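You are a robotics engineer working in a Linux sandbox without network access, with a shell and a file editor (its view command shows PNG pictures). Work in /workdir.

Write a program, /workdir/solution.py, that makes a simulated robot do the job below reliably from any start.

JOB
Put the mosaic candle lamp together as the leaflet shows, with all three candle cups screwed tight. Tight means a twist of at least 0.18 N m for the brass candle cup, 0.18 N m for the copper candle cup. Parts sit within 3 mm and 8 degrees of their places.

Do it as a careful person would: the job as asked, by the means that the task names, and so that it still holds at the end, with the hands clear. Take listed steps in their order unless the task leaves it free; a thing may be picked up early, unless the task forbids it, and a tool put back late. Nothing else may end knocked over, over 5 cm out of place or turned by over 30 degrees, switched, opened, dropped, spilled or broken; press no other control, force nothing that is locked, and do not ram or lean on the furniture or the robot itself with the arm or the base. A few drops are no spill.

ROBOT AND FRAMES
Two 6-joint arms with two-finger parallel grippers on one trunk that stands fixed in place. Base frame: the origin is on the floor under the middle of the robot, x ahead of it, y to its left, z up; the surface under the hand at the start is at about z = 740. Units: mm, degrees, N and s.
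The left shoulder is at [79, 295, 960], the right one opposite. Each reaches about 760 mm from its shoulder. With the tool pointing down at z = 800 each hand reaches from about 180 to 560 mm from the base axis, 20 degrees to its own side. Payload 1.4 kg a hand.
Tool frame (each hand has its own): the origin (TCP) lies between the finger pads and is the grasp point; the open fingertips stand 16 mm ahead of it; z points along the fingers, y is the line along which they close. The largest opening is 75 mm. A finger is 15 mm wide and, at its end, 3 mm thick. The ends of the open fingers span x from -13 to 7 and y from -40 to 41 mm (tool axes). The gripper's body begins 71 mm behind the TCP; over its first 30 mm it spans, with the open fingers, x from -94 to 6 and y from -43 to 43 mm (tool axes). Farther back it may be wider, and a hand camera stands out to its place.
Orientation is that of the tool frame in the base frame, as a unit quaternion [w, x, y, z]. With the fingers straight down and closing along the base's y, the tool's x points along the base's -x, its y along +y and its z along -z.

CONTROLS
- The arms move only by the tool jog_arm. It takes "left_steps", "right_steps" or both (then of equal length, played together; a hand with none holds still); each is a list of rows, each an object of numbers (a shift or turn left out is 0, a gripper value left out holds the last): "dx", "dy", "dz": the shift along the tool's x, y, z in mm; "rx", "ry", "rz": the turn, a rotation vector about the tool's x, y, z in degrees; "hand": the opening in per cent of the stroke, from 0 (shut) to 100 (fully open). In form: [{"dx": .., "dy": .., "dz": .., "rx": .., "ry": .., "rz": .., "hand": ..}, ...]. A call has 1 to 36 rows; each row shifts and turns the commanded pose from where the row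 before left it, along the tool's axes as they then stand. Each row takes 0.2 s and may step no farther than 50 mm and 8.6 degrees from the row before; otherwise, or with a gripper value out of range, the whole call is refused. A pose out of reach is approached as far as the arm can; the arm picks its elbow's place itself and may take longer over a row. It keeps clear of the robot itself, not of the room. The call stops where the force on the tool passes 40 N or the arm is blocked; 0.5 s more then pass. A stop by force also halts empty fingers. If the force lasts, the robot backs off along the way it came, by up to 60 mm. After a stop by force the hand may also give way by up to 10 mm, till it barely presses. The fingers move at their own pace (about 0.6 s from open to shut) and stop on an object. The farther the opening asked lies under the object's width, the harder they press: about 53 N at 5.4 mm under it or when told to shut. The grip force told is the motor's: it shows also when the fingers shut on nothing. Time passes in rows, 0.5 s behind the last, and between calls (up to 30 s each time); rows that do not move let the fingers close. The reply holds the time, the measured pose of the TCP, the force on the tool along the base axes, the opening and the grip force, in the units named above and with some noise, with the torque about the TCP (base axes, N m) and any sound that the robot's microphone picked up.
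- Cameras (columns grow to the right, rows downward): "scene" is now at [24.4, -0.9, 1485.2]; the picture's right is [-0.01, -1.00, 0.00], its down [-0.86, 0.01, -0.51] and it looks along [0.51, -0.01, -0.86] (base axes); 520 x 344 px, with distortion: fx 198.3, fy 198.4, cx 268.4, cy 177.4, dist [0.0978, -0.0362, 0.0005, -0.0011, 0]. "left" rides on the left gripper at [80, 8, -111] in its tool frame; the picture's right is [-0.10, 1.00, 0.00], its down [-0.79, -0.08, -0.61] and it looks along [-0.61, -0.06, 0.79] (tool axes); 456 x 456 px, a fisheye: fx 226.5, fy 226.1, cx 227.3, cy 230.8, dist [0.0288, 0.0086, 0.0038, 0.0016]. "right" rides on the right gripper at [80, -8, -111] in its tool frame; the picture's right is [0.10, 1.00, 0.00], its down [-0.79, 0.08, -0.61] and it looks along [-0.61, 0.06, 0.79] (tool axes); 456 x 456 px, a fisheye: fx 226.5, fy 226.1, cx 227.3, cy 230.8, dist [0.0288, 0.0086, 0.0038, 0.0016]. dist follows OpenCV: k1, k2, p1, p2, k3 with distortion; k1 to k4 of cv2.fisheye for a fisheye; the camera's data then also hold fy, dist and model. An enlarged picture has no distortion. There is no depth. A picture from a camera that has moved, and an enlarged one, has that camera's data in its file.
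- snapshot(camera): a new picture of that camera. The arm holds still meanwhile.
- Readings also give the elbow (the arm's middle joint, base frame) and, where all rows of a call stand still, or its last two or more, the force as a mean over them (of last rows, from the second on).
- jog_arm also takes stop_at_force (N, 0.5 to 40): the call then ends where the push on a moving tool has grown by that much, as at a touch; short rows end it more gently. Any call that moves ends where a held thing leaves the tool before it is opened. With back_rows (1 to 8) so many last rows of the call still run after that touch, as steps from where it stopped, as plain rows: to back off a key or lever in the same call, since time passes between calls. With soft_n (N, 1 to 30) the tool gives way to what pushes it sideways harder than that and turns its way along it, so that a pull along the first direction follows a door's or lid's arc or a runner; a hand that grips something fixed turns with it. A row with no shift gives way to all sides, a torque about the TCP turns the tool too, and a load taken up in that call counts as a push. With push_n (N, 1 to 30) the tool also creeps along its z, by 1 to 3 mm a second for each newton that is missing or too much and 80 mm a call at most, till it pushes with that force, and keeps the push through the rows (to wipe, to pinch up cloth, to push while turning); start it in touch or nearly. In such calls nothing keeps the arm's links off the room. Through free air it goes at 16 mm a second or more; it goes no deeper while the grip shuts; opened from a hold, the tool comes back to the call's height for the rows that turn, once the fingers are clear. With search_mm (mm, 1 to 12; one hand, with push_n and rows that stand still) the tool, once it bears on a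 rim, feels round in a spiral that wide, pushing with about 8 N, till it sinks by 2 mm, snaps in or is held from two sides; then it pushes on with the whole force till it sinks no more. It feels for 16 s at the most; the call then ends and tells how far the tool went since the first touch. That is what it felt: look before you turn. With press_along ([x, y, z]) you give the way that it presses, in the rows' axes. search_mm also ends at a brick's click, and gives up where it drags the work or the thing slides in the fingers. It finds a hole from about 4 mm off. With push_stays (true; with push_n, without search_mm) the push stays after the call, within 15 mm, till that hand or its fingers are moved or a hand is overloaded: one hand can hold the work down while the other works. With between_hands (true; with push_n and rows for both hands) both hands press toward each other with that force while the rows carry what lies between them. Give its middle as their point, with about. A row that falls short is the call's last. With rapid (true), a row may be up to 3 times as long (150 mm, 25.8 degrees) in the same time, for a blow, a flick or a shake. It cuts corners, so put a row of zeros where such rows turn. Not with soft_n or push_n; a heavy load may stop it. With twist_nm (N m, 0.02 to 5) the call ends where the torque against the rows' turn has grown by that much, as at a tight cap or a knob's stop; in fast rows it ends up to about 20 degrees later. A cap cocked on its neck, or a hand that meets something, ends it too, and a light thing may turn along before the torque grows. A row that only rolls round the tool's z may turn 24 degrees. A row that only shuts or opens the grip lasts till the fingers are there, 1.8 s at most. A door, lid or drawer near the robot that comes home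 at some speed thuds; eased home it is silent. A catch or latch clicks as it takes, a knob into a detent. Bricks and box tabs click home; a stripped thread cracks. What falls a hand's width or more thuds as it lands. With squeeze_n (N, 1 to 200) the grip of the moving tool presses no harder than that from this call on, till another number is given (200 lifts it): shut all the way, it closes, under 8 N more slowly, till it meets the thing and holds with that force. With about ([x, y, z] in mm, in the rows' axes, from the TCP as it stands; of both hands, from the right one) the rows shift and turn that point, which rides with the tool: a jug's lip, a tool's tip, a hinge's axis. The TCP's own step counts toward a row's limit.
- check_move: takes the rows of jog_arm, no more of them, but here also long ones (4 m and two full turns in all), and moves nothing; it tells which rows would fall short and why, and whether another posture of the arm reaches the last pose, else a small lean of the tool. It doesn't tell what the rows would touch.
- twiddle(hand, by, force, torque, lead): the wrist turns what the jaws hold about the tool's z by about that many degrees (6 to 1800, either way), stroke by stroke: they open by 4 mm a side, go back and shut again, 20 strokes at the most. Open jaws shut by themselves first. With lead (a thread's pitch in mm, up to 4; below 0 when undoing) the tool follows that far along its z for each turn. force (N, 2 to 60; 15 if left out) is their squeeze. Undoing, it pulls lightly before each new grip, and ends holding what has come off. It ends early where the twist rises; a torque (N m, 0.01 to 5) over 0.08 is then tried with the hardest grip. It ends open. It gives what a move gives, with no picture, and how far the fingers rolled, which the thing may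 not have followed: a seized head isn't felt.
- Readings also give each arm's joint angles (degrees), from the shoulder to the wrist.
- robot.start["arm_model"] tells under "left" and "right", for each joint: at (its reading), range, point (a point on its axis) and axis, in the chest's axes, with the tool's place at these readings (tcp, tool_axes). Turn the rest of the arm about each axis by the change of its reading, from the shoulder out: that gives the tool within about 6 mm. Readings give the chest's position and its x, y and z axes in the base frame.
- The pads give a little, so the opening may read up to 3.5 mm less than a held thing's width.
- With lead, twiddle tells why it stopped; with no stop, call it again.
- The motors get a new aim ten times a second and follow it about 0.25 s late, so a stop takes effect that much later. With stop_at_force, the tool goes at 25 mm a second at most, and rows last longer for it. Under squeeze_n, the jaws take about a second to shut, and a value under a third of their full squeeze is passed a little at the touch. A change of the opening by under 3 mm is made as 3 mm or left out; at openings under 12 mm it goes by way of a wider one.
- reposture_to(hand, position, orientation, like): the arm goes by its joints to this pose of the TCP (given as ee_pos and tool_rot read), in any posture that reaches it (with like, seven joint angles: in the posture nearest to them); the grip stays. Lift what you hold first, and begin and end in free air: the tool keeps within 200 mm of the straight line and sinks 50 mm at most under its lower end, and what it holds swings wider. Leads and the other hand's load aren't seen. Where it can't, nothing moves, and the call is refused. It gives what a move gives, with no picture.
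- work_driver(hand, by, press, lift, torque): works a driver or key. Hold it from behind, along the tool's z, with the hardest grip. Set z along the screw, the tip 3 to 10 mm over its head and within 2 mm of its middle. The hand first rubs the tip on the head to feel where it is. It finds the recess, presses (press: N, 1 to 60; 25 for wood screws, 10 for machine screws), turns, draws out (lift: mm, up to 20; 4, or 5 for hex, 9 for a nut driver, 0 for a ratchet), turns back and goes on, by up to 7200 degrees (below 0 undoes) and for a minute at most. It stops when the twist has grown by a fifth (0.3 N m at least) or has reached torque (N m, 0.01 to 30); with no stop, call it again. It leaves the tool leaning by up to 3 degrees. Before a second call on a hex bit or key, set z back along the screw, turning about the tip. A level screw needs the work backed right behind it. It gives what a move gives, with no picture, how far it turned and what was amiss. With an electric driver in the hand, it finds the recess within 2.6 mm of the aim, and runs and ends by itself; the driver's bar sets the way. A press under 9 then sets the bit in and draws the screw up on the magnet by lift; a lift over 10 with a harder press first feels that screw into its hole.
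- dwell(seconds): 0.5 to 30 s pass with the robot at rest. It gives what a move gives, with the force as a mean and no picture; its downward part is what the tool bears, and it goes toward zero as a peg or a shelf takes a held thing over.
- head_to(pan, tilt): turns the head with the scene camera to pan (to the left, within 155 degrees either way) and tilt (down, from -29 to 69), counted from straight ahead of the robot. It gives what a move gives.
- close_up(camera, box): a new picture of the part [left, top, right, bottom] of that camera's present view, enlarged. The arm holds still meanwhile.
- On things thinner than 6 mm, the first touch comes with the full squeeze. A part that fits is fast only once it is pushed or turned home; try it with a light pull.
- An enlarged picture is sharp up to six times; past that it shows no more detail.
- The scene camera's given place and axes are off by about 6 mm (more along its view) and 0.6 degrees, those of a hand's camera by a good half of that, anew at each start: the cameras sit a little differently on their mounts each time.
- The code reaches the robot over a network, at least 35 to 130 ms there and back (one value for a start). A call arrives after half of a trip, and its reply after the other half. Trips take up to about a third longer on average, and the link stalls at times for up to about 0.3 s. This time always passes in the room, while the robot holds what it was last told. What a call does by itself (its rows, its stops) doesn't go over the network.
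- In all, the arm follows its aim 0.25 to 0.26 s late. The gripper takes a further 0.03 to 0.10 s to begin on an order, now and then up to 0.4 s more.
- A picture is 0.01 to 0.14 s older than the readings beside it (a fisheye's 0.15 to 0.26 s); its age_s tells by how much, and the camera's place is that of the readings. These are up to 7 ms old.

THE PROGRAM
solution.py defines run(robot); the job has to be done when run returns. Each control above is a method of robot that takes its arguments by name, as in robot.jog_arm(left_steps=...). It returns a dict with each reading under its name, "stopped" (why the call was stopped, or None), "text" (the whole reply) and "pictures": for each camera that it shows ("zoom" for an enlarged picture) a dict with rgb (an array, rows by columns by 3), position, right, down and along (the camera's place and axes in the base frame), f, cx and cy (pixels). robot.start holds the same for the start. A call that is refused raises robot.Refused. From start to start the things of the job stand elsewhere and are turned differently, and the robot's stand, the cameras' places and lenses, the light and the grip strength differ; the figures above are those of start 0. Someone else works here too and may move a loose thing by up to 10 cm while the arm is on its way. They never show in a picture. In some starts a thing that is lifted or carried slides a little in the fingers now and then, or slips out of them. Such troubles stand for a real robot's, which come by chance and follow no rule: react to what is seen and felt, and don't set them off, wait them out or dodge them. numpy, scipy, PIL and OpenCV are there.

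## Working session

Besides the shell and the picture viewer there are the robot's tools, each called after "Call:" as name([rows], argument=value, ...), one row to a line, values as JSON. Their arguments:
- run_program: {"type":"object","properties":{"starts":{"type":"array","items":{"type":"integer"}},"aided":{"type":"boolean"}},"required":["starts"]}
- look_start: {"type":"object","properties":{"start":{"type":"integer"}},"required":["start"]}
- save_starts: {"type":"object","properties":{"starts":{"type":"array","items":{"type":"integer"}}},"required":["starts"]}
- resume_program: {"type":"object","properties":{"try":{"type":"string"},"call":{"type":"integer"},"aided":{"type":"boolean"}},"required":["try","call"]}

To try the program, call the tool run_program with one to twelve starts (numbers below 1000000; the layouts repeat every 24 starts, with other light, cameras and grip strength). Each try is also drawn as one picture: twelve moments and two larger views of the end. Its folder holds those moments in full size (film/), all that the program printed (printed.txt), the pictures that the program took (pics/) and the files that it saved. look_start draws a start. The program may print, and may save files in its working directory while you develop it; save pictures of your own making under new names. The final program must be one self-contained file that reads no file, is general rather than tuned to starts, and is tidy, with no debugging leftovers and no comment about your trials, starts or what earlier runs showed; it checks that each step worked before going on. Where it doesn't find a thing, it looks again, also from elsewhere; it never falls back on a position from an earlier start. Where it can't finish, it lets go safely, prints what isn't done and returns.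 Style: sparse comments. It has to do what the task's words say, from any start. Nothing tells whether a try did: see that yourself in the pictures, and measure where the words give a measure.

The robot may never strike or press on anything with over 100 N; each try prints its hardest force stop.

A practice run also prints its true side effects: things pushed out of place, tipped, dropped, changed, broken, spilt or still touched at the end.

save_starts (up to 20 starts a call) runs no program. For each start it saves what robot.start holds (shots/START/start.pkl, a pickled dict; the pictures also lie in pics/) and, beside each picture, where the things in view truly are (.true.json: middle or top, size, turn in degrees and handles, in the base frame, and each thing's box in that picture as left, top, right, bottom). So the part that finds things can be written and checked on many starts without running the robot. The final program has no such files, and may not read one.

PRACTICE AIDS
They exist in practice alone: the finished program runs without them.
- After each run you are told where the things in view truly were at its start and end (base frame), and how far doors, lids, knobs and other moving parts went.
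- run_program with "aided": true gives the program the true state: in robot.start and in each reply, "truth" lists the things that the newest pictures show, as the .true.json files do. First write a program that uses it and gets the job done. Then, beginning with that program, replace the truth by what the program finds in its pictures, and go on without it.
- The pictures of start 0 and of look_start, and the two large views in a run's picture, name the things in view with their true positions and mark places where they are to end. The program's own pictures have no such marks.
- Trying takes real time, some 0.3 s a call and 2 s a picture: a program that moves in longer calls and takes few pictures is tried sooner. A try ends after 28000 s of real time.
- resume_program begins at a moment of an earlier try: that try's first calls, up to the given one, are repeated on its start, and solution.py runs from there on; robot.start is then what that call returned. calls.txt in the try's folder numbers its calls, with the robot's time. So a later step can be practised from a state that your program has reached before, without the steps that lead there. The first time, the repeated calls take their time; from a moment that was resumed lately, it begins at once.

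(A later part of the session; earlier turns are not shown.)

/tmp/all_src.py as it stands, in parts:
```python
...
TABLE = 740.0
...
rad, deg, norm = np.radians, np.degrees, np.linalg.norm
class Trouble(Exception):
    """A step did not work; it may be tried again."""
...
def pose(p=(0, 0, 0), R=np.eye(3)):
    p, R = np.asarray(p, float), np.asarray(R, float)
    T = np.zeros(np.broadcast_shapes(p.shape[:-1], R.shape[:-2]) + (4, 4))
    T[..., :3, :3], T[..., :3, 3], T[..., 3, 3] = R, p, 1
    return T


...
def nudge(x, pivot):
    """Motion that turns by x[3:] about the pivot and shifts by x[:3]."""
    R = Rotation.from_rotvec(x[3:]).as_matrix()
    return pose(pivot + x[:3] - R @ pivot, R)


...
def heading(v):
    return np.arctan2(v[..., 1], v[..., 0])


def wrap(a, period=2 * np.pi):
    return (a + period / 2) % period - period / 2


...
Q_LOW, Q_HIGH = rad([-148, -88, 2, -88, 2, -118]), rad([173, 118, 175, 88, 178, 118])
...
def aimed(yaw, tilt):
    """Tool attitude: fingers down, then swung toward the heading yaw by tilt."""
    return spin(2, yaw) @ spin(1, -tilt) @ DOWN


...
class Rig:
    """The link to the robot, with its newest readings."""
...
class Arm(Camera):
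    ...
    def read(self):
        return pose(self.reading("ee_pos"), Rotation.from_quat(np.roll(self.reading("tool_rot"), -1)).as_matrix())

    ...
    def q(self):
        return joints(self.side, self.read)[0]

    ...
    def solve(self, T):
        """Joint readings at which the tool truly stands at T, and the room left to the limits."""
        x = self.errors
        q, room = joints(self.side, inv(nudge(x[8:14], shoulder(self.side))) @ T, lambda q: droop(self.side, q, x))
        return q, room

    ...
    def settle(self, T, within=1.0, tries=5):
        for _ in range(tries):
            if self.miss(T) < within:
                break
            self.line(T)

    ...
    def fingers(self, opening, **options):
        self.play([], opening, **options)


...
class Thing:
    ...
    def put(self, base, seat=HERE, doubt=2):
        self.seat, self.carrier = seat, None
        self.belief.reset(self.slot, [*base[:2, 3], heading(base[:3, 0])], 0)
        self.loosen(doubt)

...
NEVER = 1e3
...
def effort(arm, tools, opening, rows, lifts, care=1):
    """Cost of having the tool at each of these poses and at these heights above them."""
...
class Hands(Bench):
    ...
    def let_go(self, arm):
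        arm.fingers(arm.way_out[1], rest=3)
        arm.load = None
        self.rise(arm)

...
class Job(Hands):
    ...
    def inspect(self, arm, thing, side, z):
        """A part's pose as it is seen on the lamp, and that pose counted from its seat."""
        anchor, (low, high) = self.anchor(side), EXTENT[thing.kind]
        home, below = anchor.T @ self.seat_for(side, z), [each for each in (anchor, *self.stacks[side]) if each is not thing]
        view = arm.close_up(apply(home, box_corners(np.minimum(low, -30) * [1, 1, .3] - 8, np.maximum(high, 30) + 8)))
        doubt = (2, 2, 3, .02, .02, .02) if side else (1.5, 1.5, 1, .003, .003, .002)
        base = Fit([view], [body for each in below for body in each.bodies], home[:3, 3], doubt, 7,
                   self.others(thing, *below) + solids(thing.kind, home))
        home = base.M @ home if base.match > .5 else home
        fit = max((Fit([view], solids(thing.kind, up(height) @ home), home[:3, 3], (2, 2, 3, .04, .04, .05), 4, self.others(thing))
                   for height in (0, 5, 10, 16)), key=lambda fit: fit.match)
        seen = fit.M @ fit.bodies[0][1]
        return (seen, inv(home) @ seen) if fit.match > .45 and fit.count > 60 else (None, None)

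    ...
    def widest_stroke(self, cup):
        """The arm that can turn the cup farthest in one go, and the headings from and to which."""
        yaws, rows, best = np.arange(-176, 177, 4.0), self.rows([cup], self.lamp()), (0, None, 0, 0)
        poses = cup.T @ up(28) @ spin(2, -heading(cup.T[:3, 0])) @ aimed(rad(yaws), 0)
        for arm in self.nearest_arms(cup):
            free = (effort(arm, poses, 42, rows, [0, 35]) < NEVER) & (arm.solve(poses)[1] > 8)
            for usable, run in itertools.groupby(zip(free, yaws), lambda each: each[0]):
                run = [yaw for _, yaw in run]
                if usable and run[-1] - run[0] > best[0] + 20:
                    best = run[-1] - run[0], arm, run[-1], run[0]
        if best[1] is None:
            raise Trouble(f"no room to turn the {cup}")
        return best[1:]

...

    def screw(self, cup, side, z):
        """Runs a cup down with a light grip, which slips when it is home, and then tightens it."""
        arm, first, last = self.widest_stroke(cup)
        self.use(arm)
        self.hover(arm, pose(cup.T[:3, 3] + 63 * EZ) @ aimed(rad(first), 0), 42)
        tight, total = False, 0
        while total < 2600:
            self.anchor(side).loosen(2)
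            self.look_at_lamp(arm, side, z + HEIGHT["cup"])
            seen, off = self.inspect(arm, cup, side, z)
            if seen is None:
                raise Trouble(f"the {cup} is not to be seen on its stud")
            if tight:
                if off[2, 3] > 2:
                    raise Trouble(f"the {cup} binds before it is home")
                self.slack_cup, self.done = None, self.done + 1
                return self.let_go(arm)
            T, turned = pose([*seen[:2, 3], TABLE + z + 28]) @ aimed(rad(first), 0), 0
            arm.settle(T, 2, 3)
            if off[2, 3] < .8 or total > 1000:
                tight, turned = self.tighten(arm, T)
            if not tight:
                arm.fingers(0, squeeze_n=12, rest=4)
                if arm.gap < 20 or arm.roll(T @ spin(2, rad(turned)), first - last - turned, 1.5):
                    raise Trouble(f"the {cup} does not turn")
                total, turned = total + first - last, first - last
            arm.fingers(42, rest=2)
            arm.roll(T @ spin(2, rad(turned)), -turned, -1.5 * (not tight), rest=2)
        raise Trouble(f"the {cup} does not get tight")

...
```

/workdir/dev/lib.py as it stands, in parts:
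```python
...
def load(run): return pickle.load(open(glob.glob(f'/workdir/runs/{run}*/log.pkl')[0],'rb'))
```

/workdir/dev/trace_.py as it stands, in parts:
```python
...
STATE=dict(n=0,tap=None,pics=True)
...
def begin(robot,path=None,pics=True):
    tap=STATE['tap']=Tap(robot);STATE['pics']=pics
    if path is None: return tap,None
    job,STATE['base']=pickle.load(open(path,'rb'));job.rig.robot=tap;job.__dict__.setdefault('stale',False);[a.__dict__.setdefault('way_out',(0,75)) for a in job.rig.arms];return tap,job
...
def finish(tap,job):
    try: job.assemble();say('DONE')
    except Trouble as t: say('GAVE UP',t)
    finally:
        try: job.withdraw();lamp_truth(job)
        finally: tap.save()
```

```bash
cd /workdir; cat src/80_bench.py src/85_hands.py; cat dev/trace_.py dev/exp.py dev/lib.py dev/notes.sh
```

```text
# ---------------------------------------------------------------- keeping track of the things

GOOD_MATCH = .38
PLATFORM = (Block((-180, -450, 600), (172, 450, 850)), HERE)


class Bench(Planner):
    """Moves the arms about in free air and keeps the places of the things up to date."""

    def __init__(self, rig):
        super().__init__(rig)
        self.missing = [Thing(rig.belief, *part) for part in PARTS]
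        self.foot, self.top, self.alarms, self.stale = self.missing[0], None, [], True

    def others(self, *skip):
        return self.walls + [body for thing in self.things if thing not in skip for body in thing.bodies]

    def travel(self, arm, T, opening=None):
        q, room = arm.solve(T)
        if room < -3:
            raise Trouble(f"the {arm.name} arm cannot reach there")
        if arm.sweep(self.route(arm, q, max(arm.gap, opening or 0)), opening=opening):
            raise Trouble(f"the {arm.name} arm met something")

    def park(self, arm):
        if arm.miss(parking(arm.side)) > 70:
            self.travel(arm, parking(arm.side))

    def use(self, arm):
        self.park(self.rig.arms[arm.side > 0])

    def lose(self, thing):
        self.things.remove(thing)
        self.missing.append(thing)
        thing.carrier, thing.fitted, self.stale = None, False, True

    def gather(self, chart, region):
        """Looks for the missing parts in a chart."""
        wanted = [(thing.kind, thing.colour) for thing in self.missing]
        for part, base, seat, _ in find(chart, region, wanted, [PLATFORM, *self.others()]):
            thing = next(thing for thing in self.missing if (thing.kind, thing.colour) == part)
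            thing.put(base, seat, 12)
            fit = Sighting([chart], thing, thing.bodies, thing.middle, self.others())
            if fit.match > .3 and fit.surprise < 2:
                fit.accept()
            self.missing.remove(thing)
            self.things.append(thing)

    def survey(self):
        """Charts the table with the head camera, and with the hands' where that is not enough."""
        head = self.rig.head
        for arm in self.rig.arms:
            self.park(arm)
        wide = head.turn(0, 58)
        chart = Chart([head.close_up(apply(wide.T, np.array([[u - .3, v - .198, 1], [u + .3, v + .198, 1]]) * 800))
                       for v in (-.195, .185) for u in (-.575, 0, .575)])
        if self.top is None:
            self.top = chart.table_top()
            self.walls = chart.leaflet(self.top)
        for thing in self.loose() + [thing for thing in self.things if thing is self.foot and len(self.lamp()) < 2]:
            shown = chart.draw(thing.bodies) > 0
            if (chart.draw(self.others(thing))[shown] > 0).mean() < .4:
                fit = Sighting([chart], thing, thing.bodies, thing.middle, self.others(thing))
                if fit.match < .3 or chart.solid[shown].mean() < .5:
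                    self.lose(thing)
        self.gather(chart, self.top)
        for y, x, tilt in ((230, 480, 20), (-230, 480, 20), (380, 330, -5), (-380, 330, -5), (150, 330, -5), (-150, 330, -5), (150, 600, 45), (-150, 600, 45)):
            arm, T = self.rig.arms[y < 0], pose([x, y, 1030]) @ aimed(0, rad(tilt))
            if self.missing and effort(arm, T[None], 60, self.rows(), [0])[0] < NEVER:
                self.use(arm)
                self.travel(arm, T)
                self.gather(Chart([arm.snapshot()]), self.top)
        self.stale = False

    def glance(self, arm, spot):
        """Makes sure that nothing unknown lies near the spot."""
        chart = Chart([arm.snapshot()])
        known = morph(chart.draw([PLATFORM, *self.others()]), cv2.MORPH_DILATE, disc(14))
        X = on_table(*np.nonzero(morph(chart.solid & self.top & ~known, cv2.MORPH_OPEN, disc(5))))
        near = norm(X[:, :2] - spot[:2], axis=1) < 170
        for alarm in self.alarms:
            near &= norm(X - alarm, axis=1) > 25
        if near.any():
            self.alarms += list(X[near][::max(1, near.sum() // 20)])
            self.stale = True
            raise Trouble("something has been moved")

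    def look(self, arm, thing, riders=(), frame=None, pivot=None, tries=2):
        """Takes a close look at a thing and what rides on it, and gives its pose as seen."""
        group = [thing, *riders]
        frame, pivot = (thing.corners(), thing.middle) if frame is None else (frame, pivot)
        for attempt in range(tries):
            if attempt:
                thing.loosen(7)
            search = min(3 + 3 * np.sqrt(np.diag(thing.spread(arm.blind_view(), pivot)[1])[:3].max()), 32)
            view = arm.close_up((frame[:, None] + box_corners(-search, search)).reshape(-1, 3))
            fit = Sighting([view], thing, [body for each in group for body in each.bodies], pivot, self.others(*group), search)
            if fit.match > GOOD_MATCH and fit.count > 40 and fit.surprise < 5:
                return fit.accept()
        return None

    def sight(self, arm, thing):
        """As look, for a thing that has to be there."""
        seen = self.look(arm, thing)
        if seen is None:
            if not thing.fitted:
                self.lose(thing)
            raise Trouble(f"the {thing} is not where it was")
        return seen

    def facing_right(self, arm, thing):
        """Checks which end of a lying part is which, and puts that right."""
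        view = arm.close_up(thing.corners(8))
        flips = [nudge(np.r_[np.zeros(5), turn], thing.middle) @ thing.T for turn in (0, np.pi)]
        fits = [Fit([view], solids(thing.kind, T), thing.middle, (4, 4, 1, .01, .01, .2), 8, self.others(thing)) for T in flips]
        wrong = fits[1].match > max(fits[0].match, GOOD_MATCH)
        if wrong:
            thing.put(fits[1].M @ flips[1] @ inv(thing.seat), thing.seat)
        return not wrong

    def in_hand(self, arm):
        """Measures how the load sits between the fingers; tells whether it was seen there."""
        thing, tool = arm.load, arm.tool
        axes, pads = np.kron(np.eye(2), tool[:3, :3]), apply(tool, [0, 0, 6])
        turns = [np.zeros(3), *(rad(a) * tool[:3, 1] for a in (-40, -20, 20, 40)), *(rad(a) * EZ for a in (-18, 18))]
        for slide, count in ((3, 1), (10, len(turns))) if arm.gap > 4 else ():
            view = arm.close_up(thing.corners(slide + 2))
            doubt = axes @ np.diag(np.square([slide, 1.5, slide, slide / 100, slide / 50, slide / 100])) @ axes.T
            fit = max((Fit([view], solids(thing.kind, nudge(np.r_[0, 0, 0, turn], pads) @ thing.T), pads, doubt, slide + 1)
                       for turn in turns[:count]), key=lambda fit: fit.match)
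            if fit.match > GOOD_MATCH + .1 * (count == 1):
                thing.seat = inv(tool) @ fit.M @ fit.bodies[0][1]
                return True
        return False

    def square_rod(self):
        """Measures how the square part of the rod is turned."""
        foot, belief = self.foot, self.rig.belief
        for arm, yaws in itertools.product(self.nearest_arms(foot), (range(-30, 31, 15), (-75, -60, 60, 75), (-120, -90, 90, 120))):
            if self.viewpoint([arm], foot, yaws, [15, 30, 45, 60], [120, 160, 200, 240]):
                self.sight(arm, foot)
                view = arm.close_up(apply(foot.T, box_corners([-12, -12, 85], [12, 12, 140])))
                fits = [Fit([view], solids("foot", foot.T @ turn)[1:], foot.middle, (1, 1, .01, .003, .003, .15), 2, self.others(foot))
                        for turn in spin(2, rad(np.arange(0, 90, 10)))]
                match, turn = np.array([(fit.match, heading((fit.M @ fit.bodies[0][1])[:3, 0])) for fit in fits]).T
                best = match.argmax()
                belief.reset(foot.slot[2:], turn[best], .01)
                if match[best] > match[np.abs(wrap(turn - turn[best], np.pi / 2)) > .08].max(initial=.5) + .08:
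                    return

    def nearest_arms(self, thing):
        return sorted(self.rig.arms, key=lambda arm: norm(thing.middle - shoulder(arm.side)))

    def viewpoint(self, arms, thing, yaws, tilts, heights):
        """Takes the first of the arms that can get there to a safe pose from which its camera shows the thing."""
        poses = np.array([pose([*thing.middle[:2], thing.T[2, 3] + height]) @ spin(2, rad(yaw)) @ pose([back, 0, 0]) @ aimed(0, rad(tilt))
                          for yaw in yaws for tilt in tilts for height in heights
                          for back in [100 - (height + 100) * np.tan(rad(min(tilt + 25, 55)))]])
        for arm in arms:
            costs = effort(arm, poses, 60, self.rows() + [0, 0, 0, 0, 0, 20, 0, 20], [0], 2)
            if costs.min() < NEVER:
                self.use(arm)
                self.travel(arm, poses[costs.argmin()], 60)
                return arm
        return None

    def calibrate(self, arm):
        """Looks at a few things from several postures, to learn how arm and camera are off."""
        marks = sorted((thing for thing in self.loose() if thing.kind not in ("cup", "bar")),
                       key=lambda thing: norm(thing.middle[:2] - [430, 250 * arm.side]))
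        for yaw, tilt in ((0, 0), (-80, -22), (80, -22), (0, 45), (80, 20), (-80, 20)):
            if any(self.viewpoint([arm], mark, [yaw - 15, yaw, yaw + 15], [tilt], [150, 190]) for mark in marks[:4]):
                if not yaw and not tilt:
                    Fingers(arm).learn(arm)
                view = arm.blind_view()
                shown = [thing for thing in marks if view.shows(thing.corners(10), 50).all()]
                for thing in sorted(shown, key=lambda thing: norm(thing.middle - view.eye))[:3]:
                    if self.look(arm, thing) is None:
                        marks.remove(thing)
                        self.lose(thing)


# ---------------------------------------------------------------- picking up, setting down and sliding

SQUEEZE = {"shade": 25, "candle": 15}


def righted(tool, thing, goal):
    """The tool pose, near the planned one, that brings the held part to the goal."""
    T, axis = tool @ thing.seat, goal[:3, 2]
    if abs(axis[2]) < .9:
        axis = apply(spin(2, heading(T[:3, 2]) - heading(axis)), axis)
    turn = nudge(np.r_[np.zeros(3), swing(T[:3, 2], axis)], np.zeros(3))
    if thing.kind == "bar":
        turn = spin(2, wrap(heading(goal[:3, 0]) - heading((turn @ T)[:3, 0]), np.pi)) @ turn
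    middle = [0, 0, HEIGHT[thing.kind] / 2]
    return pose(apply(goal, middle) - apply(turn @ T, middle)) @ turn @ tool


class Hands(Bench):
    def hover(self, arm, T, opening):
        """Goes to a pose from which the hand will work straight down, and notes the way back."""
        self.travel(arm, T, None if arm.load else opening)
        arm.way_out = T[2, 3], opening

    def go(self, arm, T):
        if arm.line(T, rest=2):
            raise Trouble(f"the {arm.name} hand met something")
        arm.settle(T, 3, 2)

    def rise(self, arm):
        T = arm.tool
        if arm.way_out[0] - T[2, 3] > 8:
            arm.shift(T, up(arm.way_out[0] - T[2, 3]) @ T, pace=14, rest=2)
        arm.way_out = 0, arm.way_out[1]

    def let_go(self, arm):
        arm.fingers(arm.way_out[1], rest=3)
        arm.load = None
        self.rise(arm)

    def roomy(self, thing, move, tool):
        rows = self.rows([thing], self.things)
        return effort(move.arm, tool[None], move.grip.opening, rows, [0, 25])[0] < NEVER

    def take(self, thing, move):
        """Closes the hand on a part."""
        arm, grip, lift = move.arm, move.grip, lifts_for(thing.kind)[-1]
        lying = abs(thing.T[2, 2]) < .9
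        thing.grips_tried[arm.name, grip.key] += 1
        self.use(arm)
        self.hover(arm, up(lift) @ thing.T @ move.hold, grip.opening)
        if lying and not self.facing_right(arm, thing):
            raise Trouble(f"the {thing} lies the other way round")
        seen = self.sight(arm, thing)
        self.glance(arm, thing.middle)
        if not self.roomy(thing, move, thing.T @ move.hold):
            raise Trouble(f"there is less room round the {thing} than it seemed")
        above = thing.corners()[:, 2].max() + 24 - (seen @ move.hold)[2, 3]
        for height in [above] * int(above < lift - 15) + [10]:
            self.go(arm, up(height) @ seen @ move.hold)
            seen = self.sight(arm, thing)
        arm.settle(up(8) @ seen @ move.hold, 2)
        if arm.lower(seen @ move.hold, 4) > 5:
            raise Trouble(f"the hand does not get down to the {thing}")
        arm.slack = inv(arm.read) @ arm.aim
        arm.fingers(0, squeeze_n=SQUEEZE.get(thing.kind, 200), rest=4)
        if not grip.width - 7 < arm.gap < grip.width + (9 if lying else 3):
            thing.loosen(4)
            raise Trouble(f"the hand missed the {thing}")
        arm.width = arm.gap
        return seen

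    def pick(self, thing, move):
        arm, seen = move.arm, self.take(thing, move)
        seat = inv(arm.tool) @ seen
        thing.carrier, thing.seat, arm.load = arm, pose(-apply(seat, [0, 0, HEIGHT[thing.kind] / 2]) * EY) @ seat, thing
        self.rise(arm)
        self.check_load(arm)

    def check_load(self, arm):
        thing = arm.load
        if not self.in_hand(arm):
            raise Trouble(f"the {thing} has slipped")

    def placing(self, thing, move, goal):
        place = righted(move.place, thing, goal)
        if not self.roomy(thing, move, up(2) @ place):
            raise Trouble(f"the {thing} sits badly in the hand")
        return place

    def set_down(self, thing, move):
        arm, goal = move.arm, move.goal
        self.hover(arm, up(100) @ self.placing(thing, move, goal), move.grip.opening)
        self.glance(arm, goal[:3, 3])
        self.check_load(arm)
        self.go(arm, up(18) @ self.placing(thing, move, goal))
        self.check_load(arm)
        place = self.placing(thing, move, goal)
        arm.settle(up(14) @ place, 1.5)
        if arm.lower(up(-6) @ place) > 12:
            raise Trouble(f"something is in the way of the {thing}")
        seat = resting(thing.kind, min(PITCHES[thing.kind], key=lambda pitch: abs(pitch - lean(goal))))
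        thing.put(pose(thing.middle) @ spin(2, heading(thing.T[:3, 0 if goal[2, 2] > .9 else 2])), seat)
        self.let_go(arm)
        self.sight(arm, thing)

    def unload(self, arm):
        """Frees a hand after a step has gone wrong."""
        thing = arm.load
        if thing is None:
            return self.let_go(arm) if arm.way_out[0] else None
        self.rise(arm)
        if not self.in_hand(arm):
            arm.load = None
            return self.lose(thing)
        move = self.carry(thing)
        if move is None:
            raise Trouble(f"no place to put the {thing} down")
        self.set_down(thing, move)

    def slide(self, thing, move):
        """Drags a heavy part over the table. The hand bears most of the foot's weight, or it would tip."""
        self.take(thing, move)
        arm, at = move.arm, move.arm.tool
        seat, level, share = inv(at) @ thing.T, at[2, 3], 13 if thing is self.foot else 0
        path = [T for a, b in zip([at, *move.place], move.place) for T in between(a, b, [.5, 1])]
        try:
            for T in [at] * 5 + path + path[-1:] * 4:
                rise = arm.tool[2, 3] - level
                ease = np.clip((arm.reading("wrist_force")[2] + share) / 2, -3, np.clip(6 - rise, 0, 4)) if share else 0
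                start = between(up(level - at[2, 3]) @ at, up(-rise) @ arm.tool, .3)
                if arm.shift(start, up(level + ease - T[2, 3]) @ T, pace=7, rest=0) or arm.miss(T) > 60 or arm.gap < arm.width - 5:
                    raise Trouble(f"the {thing} does not slide")
                at = T
        finally:
            flat = pose(((arm.tool - at) @ seat)[:3, 3] * [1, 1, 0]) @ at
            arm.play(between(arm.aim, arm.reading_at(flat) @ arm.slack, np.linspace(.125, 1, 8)), rest=2)
            thing.put(arm.tool @ seat, doubt=4)
            self.let_go(arm)
        self.sight(arm, thing)
from exp import *
import lib
def wrap_method(cls,name,after):
    f=getattr(cls,name)
    def g(self,*a,**k):
        r=f(self,*a,**k);after(self,r,*a,**k);return r
    setattr(cls,name,g)
STATE=dict(n=0,tap=None,pics=True)
def calls(): return len(STATE['tap'].log)-1+STATE.get('base',0)
_init=Fit.__init__
def fit_init(self,views,bodies,pivot,prior,search=0,fixed=(),moving=(),start=HERE):
    _init(self,views,bodies,pivot,prior,search,fixed,moving,start)
    if isinstance(views[0],Chart): return
    fr=sys._getframe(1)
    while fr.f_code.co_name in('__init__','<listcomp>'): fr=fr.f_back
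    who=fr.f_code.co_name;th=fr.f_locals.get('thing','')
    STATE['n']+=1;tag='%04d_%d_%s'%(calls(),STATE['n'],who)
    say('  fit',tag,th,'m%.2f'%self.match,'n',self.count,'s%.0f'%search,tw(twist(self.M,self.pivot)))
    if STATE['pics'] and who!='square_rod':
        os.makedirs('fits',exist_ok=True)
        im=draw(views[0],moved(self.M,bodies),list(fixed)+moved(self.M,moving),sc=1.5);cv2.imwrite('fits/'+tag+'.jpg',im[...,::-1],[1,80])
Fit.__init__=fit_init
_lower=Arm.lower
def lower(self,goal,*a,**k):
    rec=[];sh=self.shift
    def shift(A,B,**o):
        z=self.tool[2,3];r=sh(A,B,**o);rec.append('%.1f/%.1f'%((A-B)[2,3],z-self.tool[2,3]));return r
    self.shift=shift
    try: r=_lower(self,goal,*a,**k)
    finally: del self.shift
    say('  lower',calls(),' '.join(rec),'left %.1f'%r,'miss',tw(twist(self.tool@inv(goal),goal[:3,3])),'F',self.reading('wrist_force'));return r
Arm.lower=lower
def tl(T): return '%d/%d'%(deg(heading(-T[:3,0])),-deg(np.arcsin(T[2,0])))
def truth_of(thing):
    tr=[t for t in STATE['tap'].truth or [] if kind_of(t['name'])==thing.kind]
    if not tr: return None
    t=min(tr,key=lambda t:norm(np.array(t['centre'])-thing.middle));return np.round(np.array(t['centre'])-thing.middle,1),t['yaw'],t['tilt']
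def before(cls,name,fn):
    f=getattr(cls,name)
    def g(self,*a,**k):
        fn(self,*a,**k);return f(self,*a,**k)
    setattr(cls,name,g)
before(Hands,'take',lambda s,t,m:say('TAKE',calls(),t,t.middle.round(),m.arm.name,tl(t.T@m.hold),'>',tl(m.place if m.place.ndim==2 else m.place[-1]),m.goal[:3,3].round(),'w',m.grip.width,'cost %.0f'%m.cost))
wrap_method(Hands,'take',lambda s,r,t,m:say('  took','gap',m.arm.gap,'truth',truth_of(t)))
wrap_method(Hands,'set_down',lambda s,r,t,m:say('  set',t,'truth',truth_of(t)))
wrap_method(Bench,'in_hand',lambda s,r,a:say('  seat',r,'gap',a.gap,'mid',apply(a.load.seat,[0,0,HEIGHT[a.load.kind]/2]),'lean %.1f'%lean(a.load.T)))
wrap_method(Bench,'survey',lambda s,r:say('SURVEY',calls(),len(s.things),'missing',[str(t) for t in s.missing]))
_ti=Trouble.__init__
Trouble.__init__=lambda s,*a:(_ti(s,*a),say('TROUBLE',calls(),*a))[0]
def checkpoint(job,name):
    rig=job.rig;tap=rig.robot;rig.robot=None;pickle.dump((job,calls()),open(f'state_{name}.pkl','wb'));rig.robot=tap;say('CHECKPOINT',name,'call',calls())
def begin(robot,path=None,pics=True):
    tap=STATE['tap']=Tap(robot);STATE['pics']=pics
    if path is None: return tap,None
    job,STATE['base']=pickle.load(open(path,'rb'));job.rig.robot=tap;job.__dict__.setdefault('stale',False);[a.__dict__.setdefault('way_out',(0,75)) for a in job.rig.arms];return tap,job
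def _seek(s,r,a): say('  seek',calls(),[l for l in s.rig.reply['text'].split('\n') if 'first touch' in l or 'felt' in l],'gap',a.gap)
wrap_method(Job,'seek',_seek)
wrap_method(Bench,'square_rod',lambda s,r:say('  square',deg(heading(s.foot.T[:3,0])),truth_of(s.foot)))
def lamp_truth(job):
    tr=STATE['tap'].truth or [];f=[t for t in tr if 'foot' in t['name']]
    if f: say('  LAMP',f[0]['centre'],f[0]['yaw'],f[0]['tilt'],[(kind_of(t['name']),*np.round(np.array(t['centre'])-[*f[0]['centre'][:2],740],1).tolist(),t['tilt']) for t in tr if t['centre'][2]>775 and norm(np.array(t['centre'][:2])-f[0]['centre'][:2])<115 and t is not f[0]])
def _slide(s,t,m): STATE['mark']=len(STATE['tap'].log)
def _slid(s,r,t,m):
    h=m.arm.name;L=[r for n,a,r in STATE['tap'].log[STATE['mark']:] if n=='jog_arm' and r[h+'_grip_force']>5]
    if L:
        T0=tool_of(L[0],h);say('  slid',' | '.join('z%.0f t%.0f F%.0f,%.0f'%((tool_of(r,h)-T0)[2,3],lean(tool_of(r,h)@inv(T0)),np.hypot(*r[h+'_wrist_force'][:2]),r[h+'_wrist_force'][2]) for r in L[::2]),'goal',m.goal[:2,3],deg(heading(m.goal[:3,0])),'is',t.T[:2,3],truth_of(t))
before(Hands,'slide',_slide);wrap_method(Hands,'slide',_slid)
def _insp(s,r,arm,t,side,z): say('  inspect',calls(),t,None if r[0] is None else (r[1][:3,3].round(1),round(float(lean(r[1])),1)))
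wrap_method(Job,'inspect',_insp)
def _tight(s,r,arm,T):
    L=STATE['tap'].log[-(int(r[1]-8)//5+2):];say('  tighten',r,[x[2][arm.name+'_ft_torque'][2] for x in L],apply(inv(arm.tool),T[:3,3]).round(1))
wrap_method(Job,'tighten',_tight)
def _roll(s,r,T,by,*a,**k):
    if by>60: say('  stroke',by,'Mz',s.reading('ft_torque')[2],apply(inv(s.tool),T[:3,3]).round(1),'gap',s.gap,s.reading('grip_force'))
wrap_method(Arm,'roll',_roll)
_adv=Job.advance
def advance(job):
    import traceback
    try: _adv(job)
    except Trouble: raise
    except Exception: say('CRASH',traceback.format_exc());raise
    lamp_truth(job);name='%02d%s'%(job.done,'u%d'%len(job.uncalibrated) if not job.foot.fitted else 's' if job.slack_cup else '')
    say('TIME',job.rig.reply['time']);checkpoint(job,name)
Job.advance=advance
def finish(tap,job):
    try: job.assemble();say('DONE')
    except Trouble as t: say('GAVE UP',t)
    finally:
        try: job.withdraw();lamp_truth(job)
        finally: tap.save()
from lib import *
import json,time
class Tap:
    def __init__(s,robot): s.robot=robot;s.times=[];s.t0=time.time();s.start=robot.start;s.Refused=robot.Refused;s.log=[('start',{},robot.start)];s.truth=robot.start.get('truth')
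    def __getattr__(s,n):
        def f(**k):
            t0=time.time();r=getattr(s.robot,n)(**k);s.times.append((n,time.time()-t0));s.log.append((n,k,r));s.truth=r.get('truth') or s.truth
            if r.get('stopped'): say('   STOP',len(s.log)-1,n,r['stopped'])
            return r
        return f
    def save(s): say('TIMES total %.0f cpu %.0f'%(time.time()-s.t0,time.process_time()),{n:(sum(m==n for m,t in s.times),round(sum(t for m,t in s.times if m==n))) for n in dict(s.times)});pickle.dump(s.log,open('log.pkl','wb'))
def say(*a):
    with open('notes.txt','a') as f: print(*a,file=f)
def things_from_truth(rig,truth):
    out=[]
    for t in truth:
        k=kind_of(t['name']);seat=HERE;x=[*t['centre'][:2],rad(t['yaw'])]
        if k=='cup': seat=up(13.5)@spin(1,rad(88))@up(-17)
        th=Thing(rig.belief,k,t['name'].split()[0],x,seat,(.6,.6,.02));out.append(th)
    return out
def tw(v): return np.r_[v[:3],deg(v[3:])].round(2)
def show(name,views,bodies,M=HERE,others=()):
    save([draw(v,moved(M,bodies),others,sc=1.5) for v in views],name+'.png')
def freeze(rig,th,name='state'):
    tap=rig.robot;rig.robot=None;pickle.dump((rig,th),open(name+'.pkl','wb'));rig.robot=tap;say('FROZEN',name,'at call',len(tap.log)-1)
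def thaw(tap,path):
    rig,th=pickle.load(open(path,'rb'));rig.robot=tap;return rig,th
class X:
    def __init__(s,rig,th): s.rig,s.th,s.b,s.tap=rig,th,rig.belief,rig.robot
    def near(s,kind,p=(0,0)): return min([t for t in s.th if t.kind==kind],key=lambda t:norm(t.T[:2,3]-p))
    def look(s,arm,t,name,search=0,bodies=None,pts=None,pivot=None,learn=True):
        v=arm.close_up(t.corners(search+4) if pts is None else pts);B=bodies or t.bodies
        oth=[x for o in s.th if o is not t and (bodies is None or o.carrier is not t) for x in o.bodies]
        f=sight(s.b,[v],t,B,t.middle if pivot is None else pivot,oth,search);show(name,[v],B,f.M,oth)
        say('look',name,'%.2f'%f.match,tw(f.lesson[2]),'sd',tw(np.sqrt(np.diag(f.cov))))
        if f.match>.4 and learn: s.b.learn(*f.lesson)
        return f
    def held(s,arm,t,name,sd=(2,2,2,.03,.03,.03)):
        v=arm.close_up(t.corners(5));f=Fit([v],t.bodies,t.middle,sd,4);show(name,[v],t.bodies,f.M);say('held',name,'%.2f'%f.match,tw(twist(f.M,t.middle)))
        if f.match>.4: t.seat=inv(arm.tool)@f.M@t.T
    def go(s,arm,T):
        q,room=arm.solve(T);assert room>1,(room,deg(q));arm.sweep([q])
    def truth(s,k): return [(t['centre'],t['yaw'],t['tilt']) for t in s.tap.truth if k in t['name']]
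    def state(s,arm,T,tag=''): say(tag,'miss',tw(twist(arm.tool@inv(T),T[:3,3])),'F',arm.reading('wrist_force'),arm.reading('ft_torque'),'gap',arm.gap)
import glob,pickle,os,sys
_src=''.join(open(f).read() for f in sorted(glob.glob('/workdir/src/*.py')))
open('/tmp/all_src.py','w').write(_src)
exec(compile(_src,'/tmp/all_src.py','exec'))
np.set_printoptions(precision=2,suppress=True,linewidth=170)
def kind_of(n): return [k for k in ('pan','ball','bell','column','cup','candle','shade','foot','bar') if k in n and 'leaflet' not in n].__add__([None])[0]
def tool_of(r,h):
    w,x,y,z=r[h+'_tool_rot'];return pose(r[h+'_ee_pos'],Rotation.from_quat([x,y,z,w]).as_matrix())
def true_pose(t):
    k=kind_of(t['name']);T=pose([*t['centre'][:2],740.])@spin(2,rad(t['yaw']))
    return T
def draw(v,bodies,others=(),sc=2,im=None,col=(255,0,255)):
    if im is None: im=cv2.resize(v.rgb,None,fx=sc,fy=sc,interpolation=cv2.INTER_CUBIC)
    E=outline(v,bodies,others)
    for u in v.project(E[:,:3]): cv2.circle(im,tuple(np.round(((u+.5)*sc-.5)*16).astype(int)),16,col,-1,cv2.LINE_AA,4)
    return im
def moved(M,B): return [(s,M@T) for s,T in B]
def crop(im,u,n=640):
    x=int(np.clip(u[0]-n/2,0,max(0,im.shape[1]-n)));y=int(np.clip(u[1]-n/2,0,max(0,im.shape[0]-n)));return im[y:y+n,x:x+n]
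def save(ims,f='/tmp/a.png',cols=3):
    h=max(i.shape[0] for i in ims);w=max(i.shape[1] for i in ims);W=np.zeros((h*((len(ims)+cols-1)//cols),w*min(cols,len(ims)),3),np.uint8)
    for k,i in enumerate(ims): W[k//cols*h:k//cols*h+i.shape[0],k%cols*w:k%cols*w+i.shape[1]]=i
    cv2.imwrite(f,W[...,::-1])
def load(run): return pickle.load(open(glob.glob(f'/workdir/runs/{run}*/log.pkl')[0],'rb'))
#!/bin/bash
# notes.sh RUN FROM : condensed notes
f=$(ls -d /workdir/runs/$1*)/notes.txt
sed -n "/$2/,\$p" $f | grep -v square_rod | python3 -c "
import sys,re
for l in sys.stdin:
    l=re.sub(r' +',' ',l.rstrip()).replace('[ ','[').replace('array','').replace('brass ','')
    m=re.match(r' lower (\d+) (.*) left(.*)',l)
    if m:
        s=m[2].split()
        if len(s)>12: l=' lower %s (%d) ..%s left%s'%(m[1],len(s),' '.join(s[-5:]),m[3])
    if '$3'=='' and l.startswith(' fit'):
        if float(re.search(r' m(\d\.\d+)',l)[1])>.5: continue
    print(l[:420])
"
```

```bash
cd /workdir; python3 - <<'E'
import re
p='src/90_job.py';s=open(p).read()
s=s.replace("fit.count > 60 else","fit.count > 35 else")
s=s.replace("""            free = (effort(arm, poses, 42, rows, [0, 35]) < NEVER) & (arm.solve(poses)[1] > 8)
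""","""            q, room = arm.solve(poses)
            free = (effort(arm, poses, 42, rows, [0, 35]) < NEVER) & (room > 3) & (np.abs(q[:, 5]) < Q_HIGH[5] - rad(8))
""")
s=s.replace("""            if tight:
                if off[2, 3] > 2:
                    raise Trouble(f"the {cup} binds before it is home")
                self.slack_cup, self.done = None, self.done + 1
                return self.let_go(arm)
            T, turned = pose([*seen[:2, 3], TABLE + z + 28]) @ aimed(rad(first), 0), 0
            arm.settle(T, 2, 3)
""","""            T, turned = pose([*seen[:2, 3], TABLE + z + 28]) @ aimed(rad(first), 0), 0
            arm.settle(T, 2, 3)
            if tight:
                if off[2, 3] > 2:
                    raise Trouble(f"the {cup} binds before it is home")
                if side < 0:
                    self.square_bar(arm, T)
                self.slack_cup, self.done = None, self.done + 1
                return self.let_go(arm)
""")
s=s.replace("""    def screw(self, cup""","""    def square_bar(self, arm, T):
        \"\"\"Tightening has swung the bar to the end of its play; this swings it back, by the cup at T.\"\"\"
        rod = self.foot.T
        angle = np.clip(wrap(heading(rod[:3, 0]) - heading((T - rod)[:3, 3]), np.pi / 2), 0, rad(6))
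        turn = nudge(np.r_[np.zeros(5), angle], rod[:3, 3])
        arm.fingers(0, squeeze_n=12, rest=4)
        arm.settle(turn @ T)
        self.bar.put(turn @ self.bar.T, self.bar.seat, 1.5)

    def screw(self, cup""")
open(p,'w').write(s)
p='dev/lib.py';s=open(p).read()
s=s.replace("""_src=''.join(open(f).read() for f in sorted(glob.glob('/workdir/src/*.py')))
open('/tmp/all_src.py','w').write(_src)
exec(compile(_src,'/tmp/all_src.py','exec'))""","""_file=os.path.join(os.path.dirname(os.path.abspath(__file__)),'all_src.py')
if os.path.exists(_file): _src=open(_file).read()
else:
    _src=''.join(open(f).read() for f in sorted(glob.glob('/workdir/src/*.py')));_file='/tmp/all_src.py';open(_file,'w').write(_src)
exec(compile(_src,_file,'exec'))""")
open(p,'w').write(s)
E
cat > build.sh <<'E'
#!/bin/bash
# build.sh final | dev | resume STATE.pkl
cd /workdir
if [ "$1" = final ]; then cat src/*.py > solution.py; python3 -m py_compile solution.py; wc solution.py; exit; fi
d=/workdir/snap/$(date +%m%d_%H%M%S); mkdir -p $d; cat src/*.py > $d/all_src.py; cp dev/lib.py dev/exp.py dev/trace_.py $d/
if [ "$1" = dev ]; then B="tap,_=begin(robot);job=Job(Rig(tap))"; else B="tap,job=begin(robot,'$(realpath $2)')"; fi
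cat > solution.py <<EOF
import sys
sys.path.insert(0,'$d')
from trace_ import *
def run(robot):
    $B
    ${3:-pass}
    finish(tap,job)
EOF
python3 -c "import solution" && echo built $d
E
chmod +x build.sh; cat solution.py; ./build.sh dev; df -h /workdir | tail -1; du -sh runs; ls runs | tail -3; free -g | head -2
```

```text
import sys; sys.path.insert(0,'/workdir/dev')
from trace_ import *
def run(robot):
    tap,job=begin(robot,'/workdir/runs/023_start3/state_cup.pkl')
    thing,move,place=job.tmp;arm=move.arm
    job.done,job.uncalibrated,job.slack_cup=7,[],None
    for t in job.things: t.bound_for,t.grips_tried=None,collections.Counter()
    job.set_on_stud(arm,up(1)@place,1,118)
    thing.carrier,thing.seat=job.bar,job.seat_for(1,118);job.let_go(arm);job.confirm(thing,1,118,arm)
    finish(tap,job)
built /workdir/snap/1227_080849
/dev/vda        252G  3.3G   78G   5% /
1.6G	runs
024_start3
025_start3
026_start3
               total        used        free      shared  buff/cache   available
Mem:               3           0           3           0           0           3
```

```bash
cd /workdir; ls runs/026_start3 | head -30; ls runs/026_start3/pics | wc -l; ls runs/026_start3/pics | tail -5; du -sh runs/026_start3/*| sort -h | tail -5; cd dev; python3 -c "
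from lib import *
L=load('026')
import collections
print(collections.Counter((n,tuple(r.get('pictures',{}))) for n,a,r in L))
print([ (n,{k:v['rgb'].shape for k,v in r['pictures'].items()}) for n,a,r in L if r.get('pictures')][:4])
"; grep TIMES ../runs/026_start3/notes.txt
```

```text
calls.txt
film
film.png
fits
log.pkl
notes.txt
pics
printed.txt
solution.py
state_08.pkl
state_08s.pkl
state_09.pkl
state_09s.pkl
state_10.pkl
state_11.pkl
state_12.pkl
state_13.pkl
state_14.pkl
state_15.pkl
state_16.pkl
400
995_zoom.png
998_zoom.json
998_zoom.png
999_zoom.json
999_zoom.png
3.0M	runs/026_start3/state_15.pkl
3.0M	runs/026_start3/state_16.pkl
18M	runs/026_start3/fits
63M	runs/026_start3/pics
123M	runs/026_start3/log.pkl
Counter({('jog_arm', ()): 546, ('close_up', ('zoom',)): 182, ('snapshot', ('right',)): 14, ('snapshot', ('left',)): 4, ('start', ()): 1})
[('close_up', {'zoom': (456, 456, 3)}), ('close_up', {'zoom': (456, 456, 3)}), ('close_up', {'zoom': (456, 456, 3)}), ('close_up', {'zoom': (456, 456, 3)})]
TIMES total 1293 cpu 80 {'close_up': (182, 135), 'jog_arm': (546, 1052), 'snapshot': (18, 16)}
```

```bash
cd /workdir; python3 - <<'E'
p='dev/exp.py';s=open(p).read()
s=s.replace("s.log.append((n,k,r));","s.log.append((n,k,{**r,'pictures':{c:{a:b for a,b in v.items() if a!='rgb'} for c,v in r.get('pictures',{}).items()}}));")
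open(p,'w').write(s)
E
./build.sh dev
```

```text
built /workdir/snap/1227_080907
```

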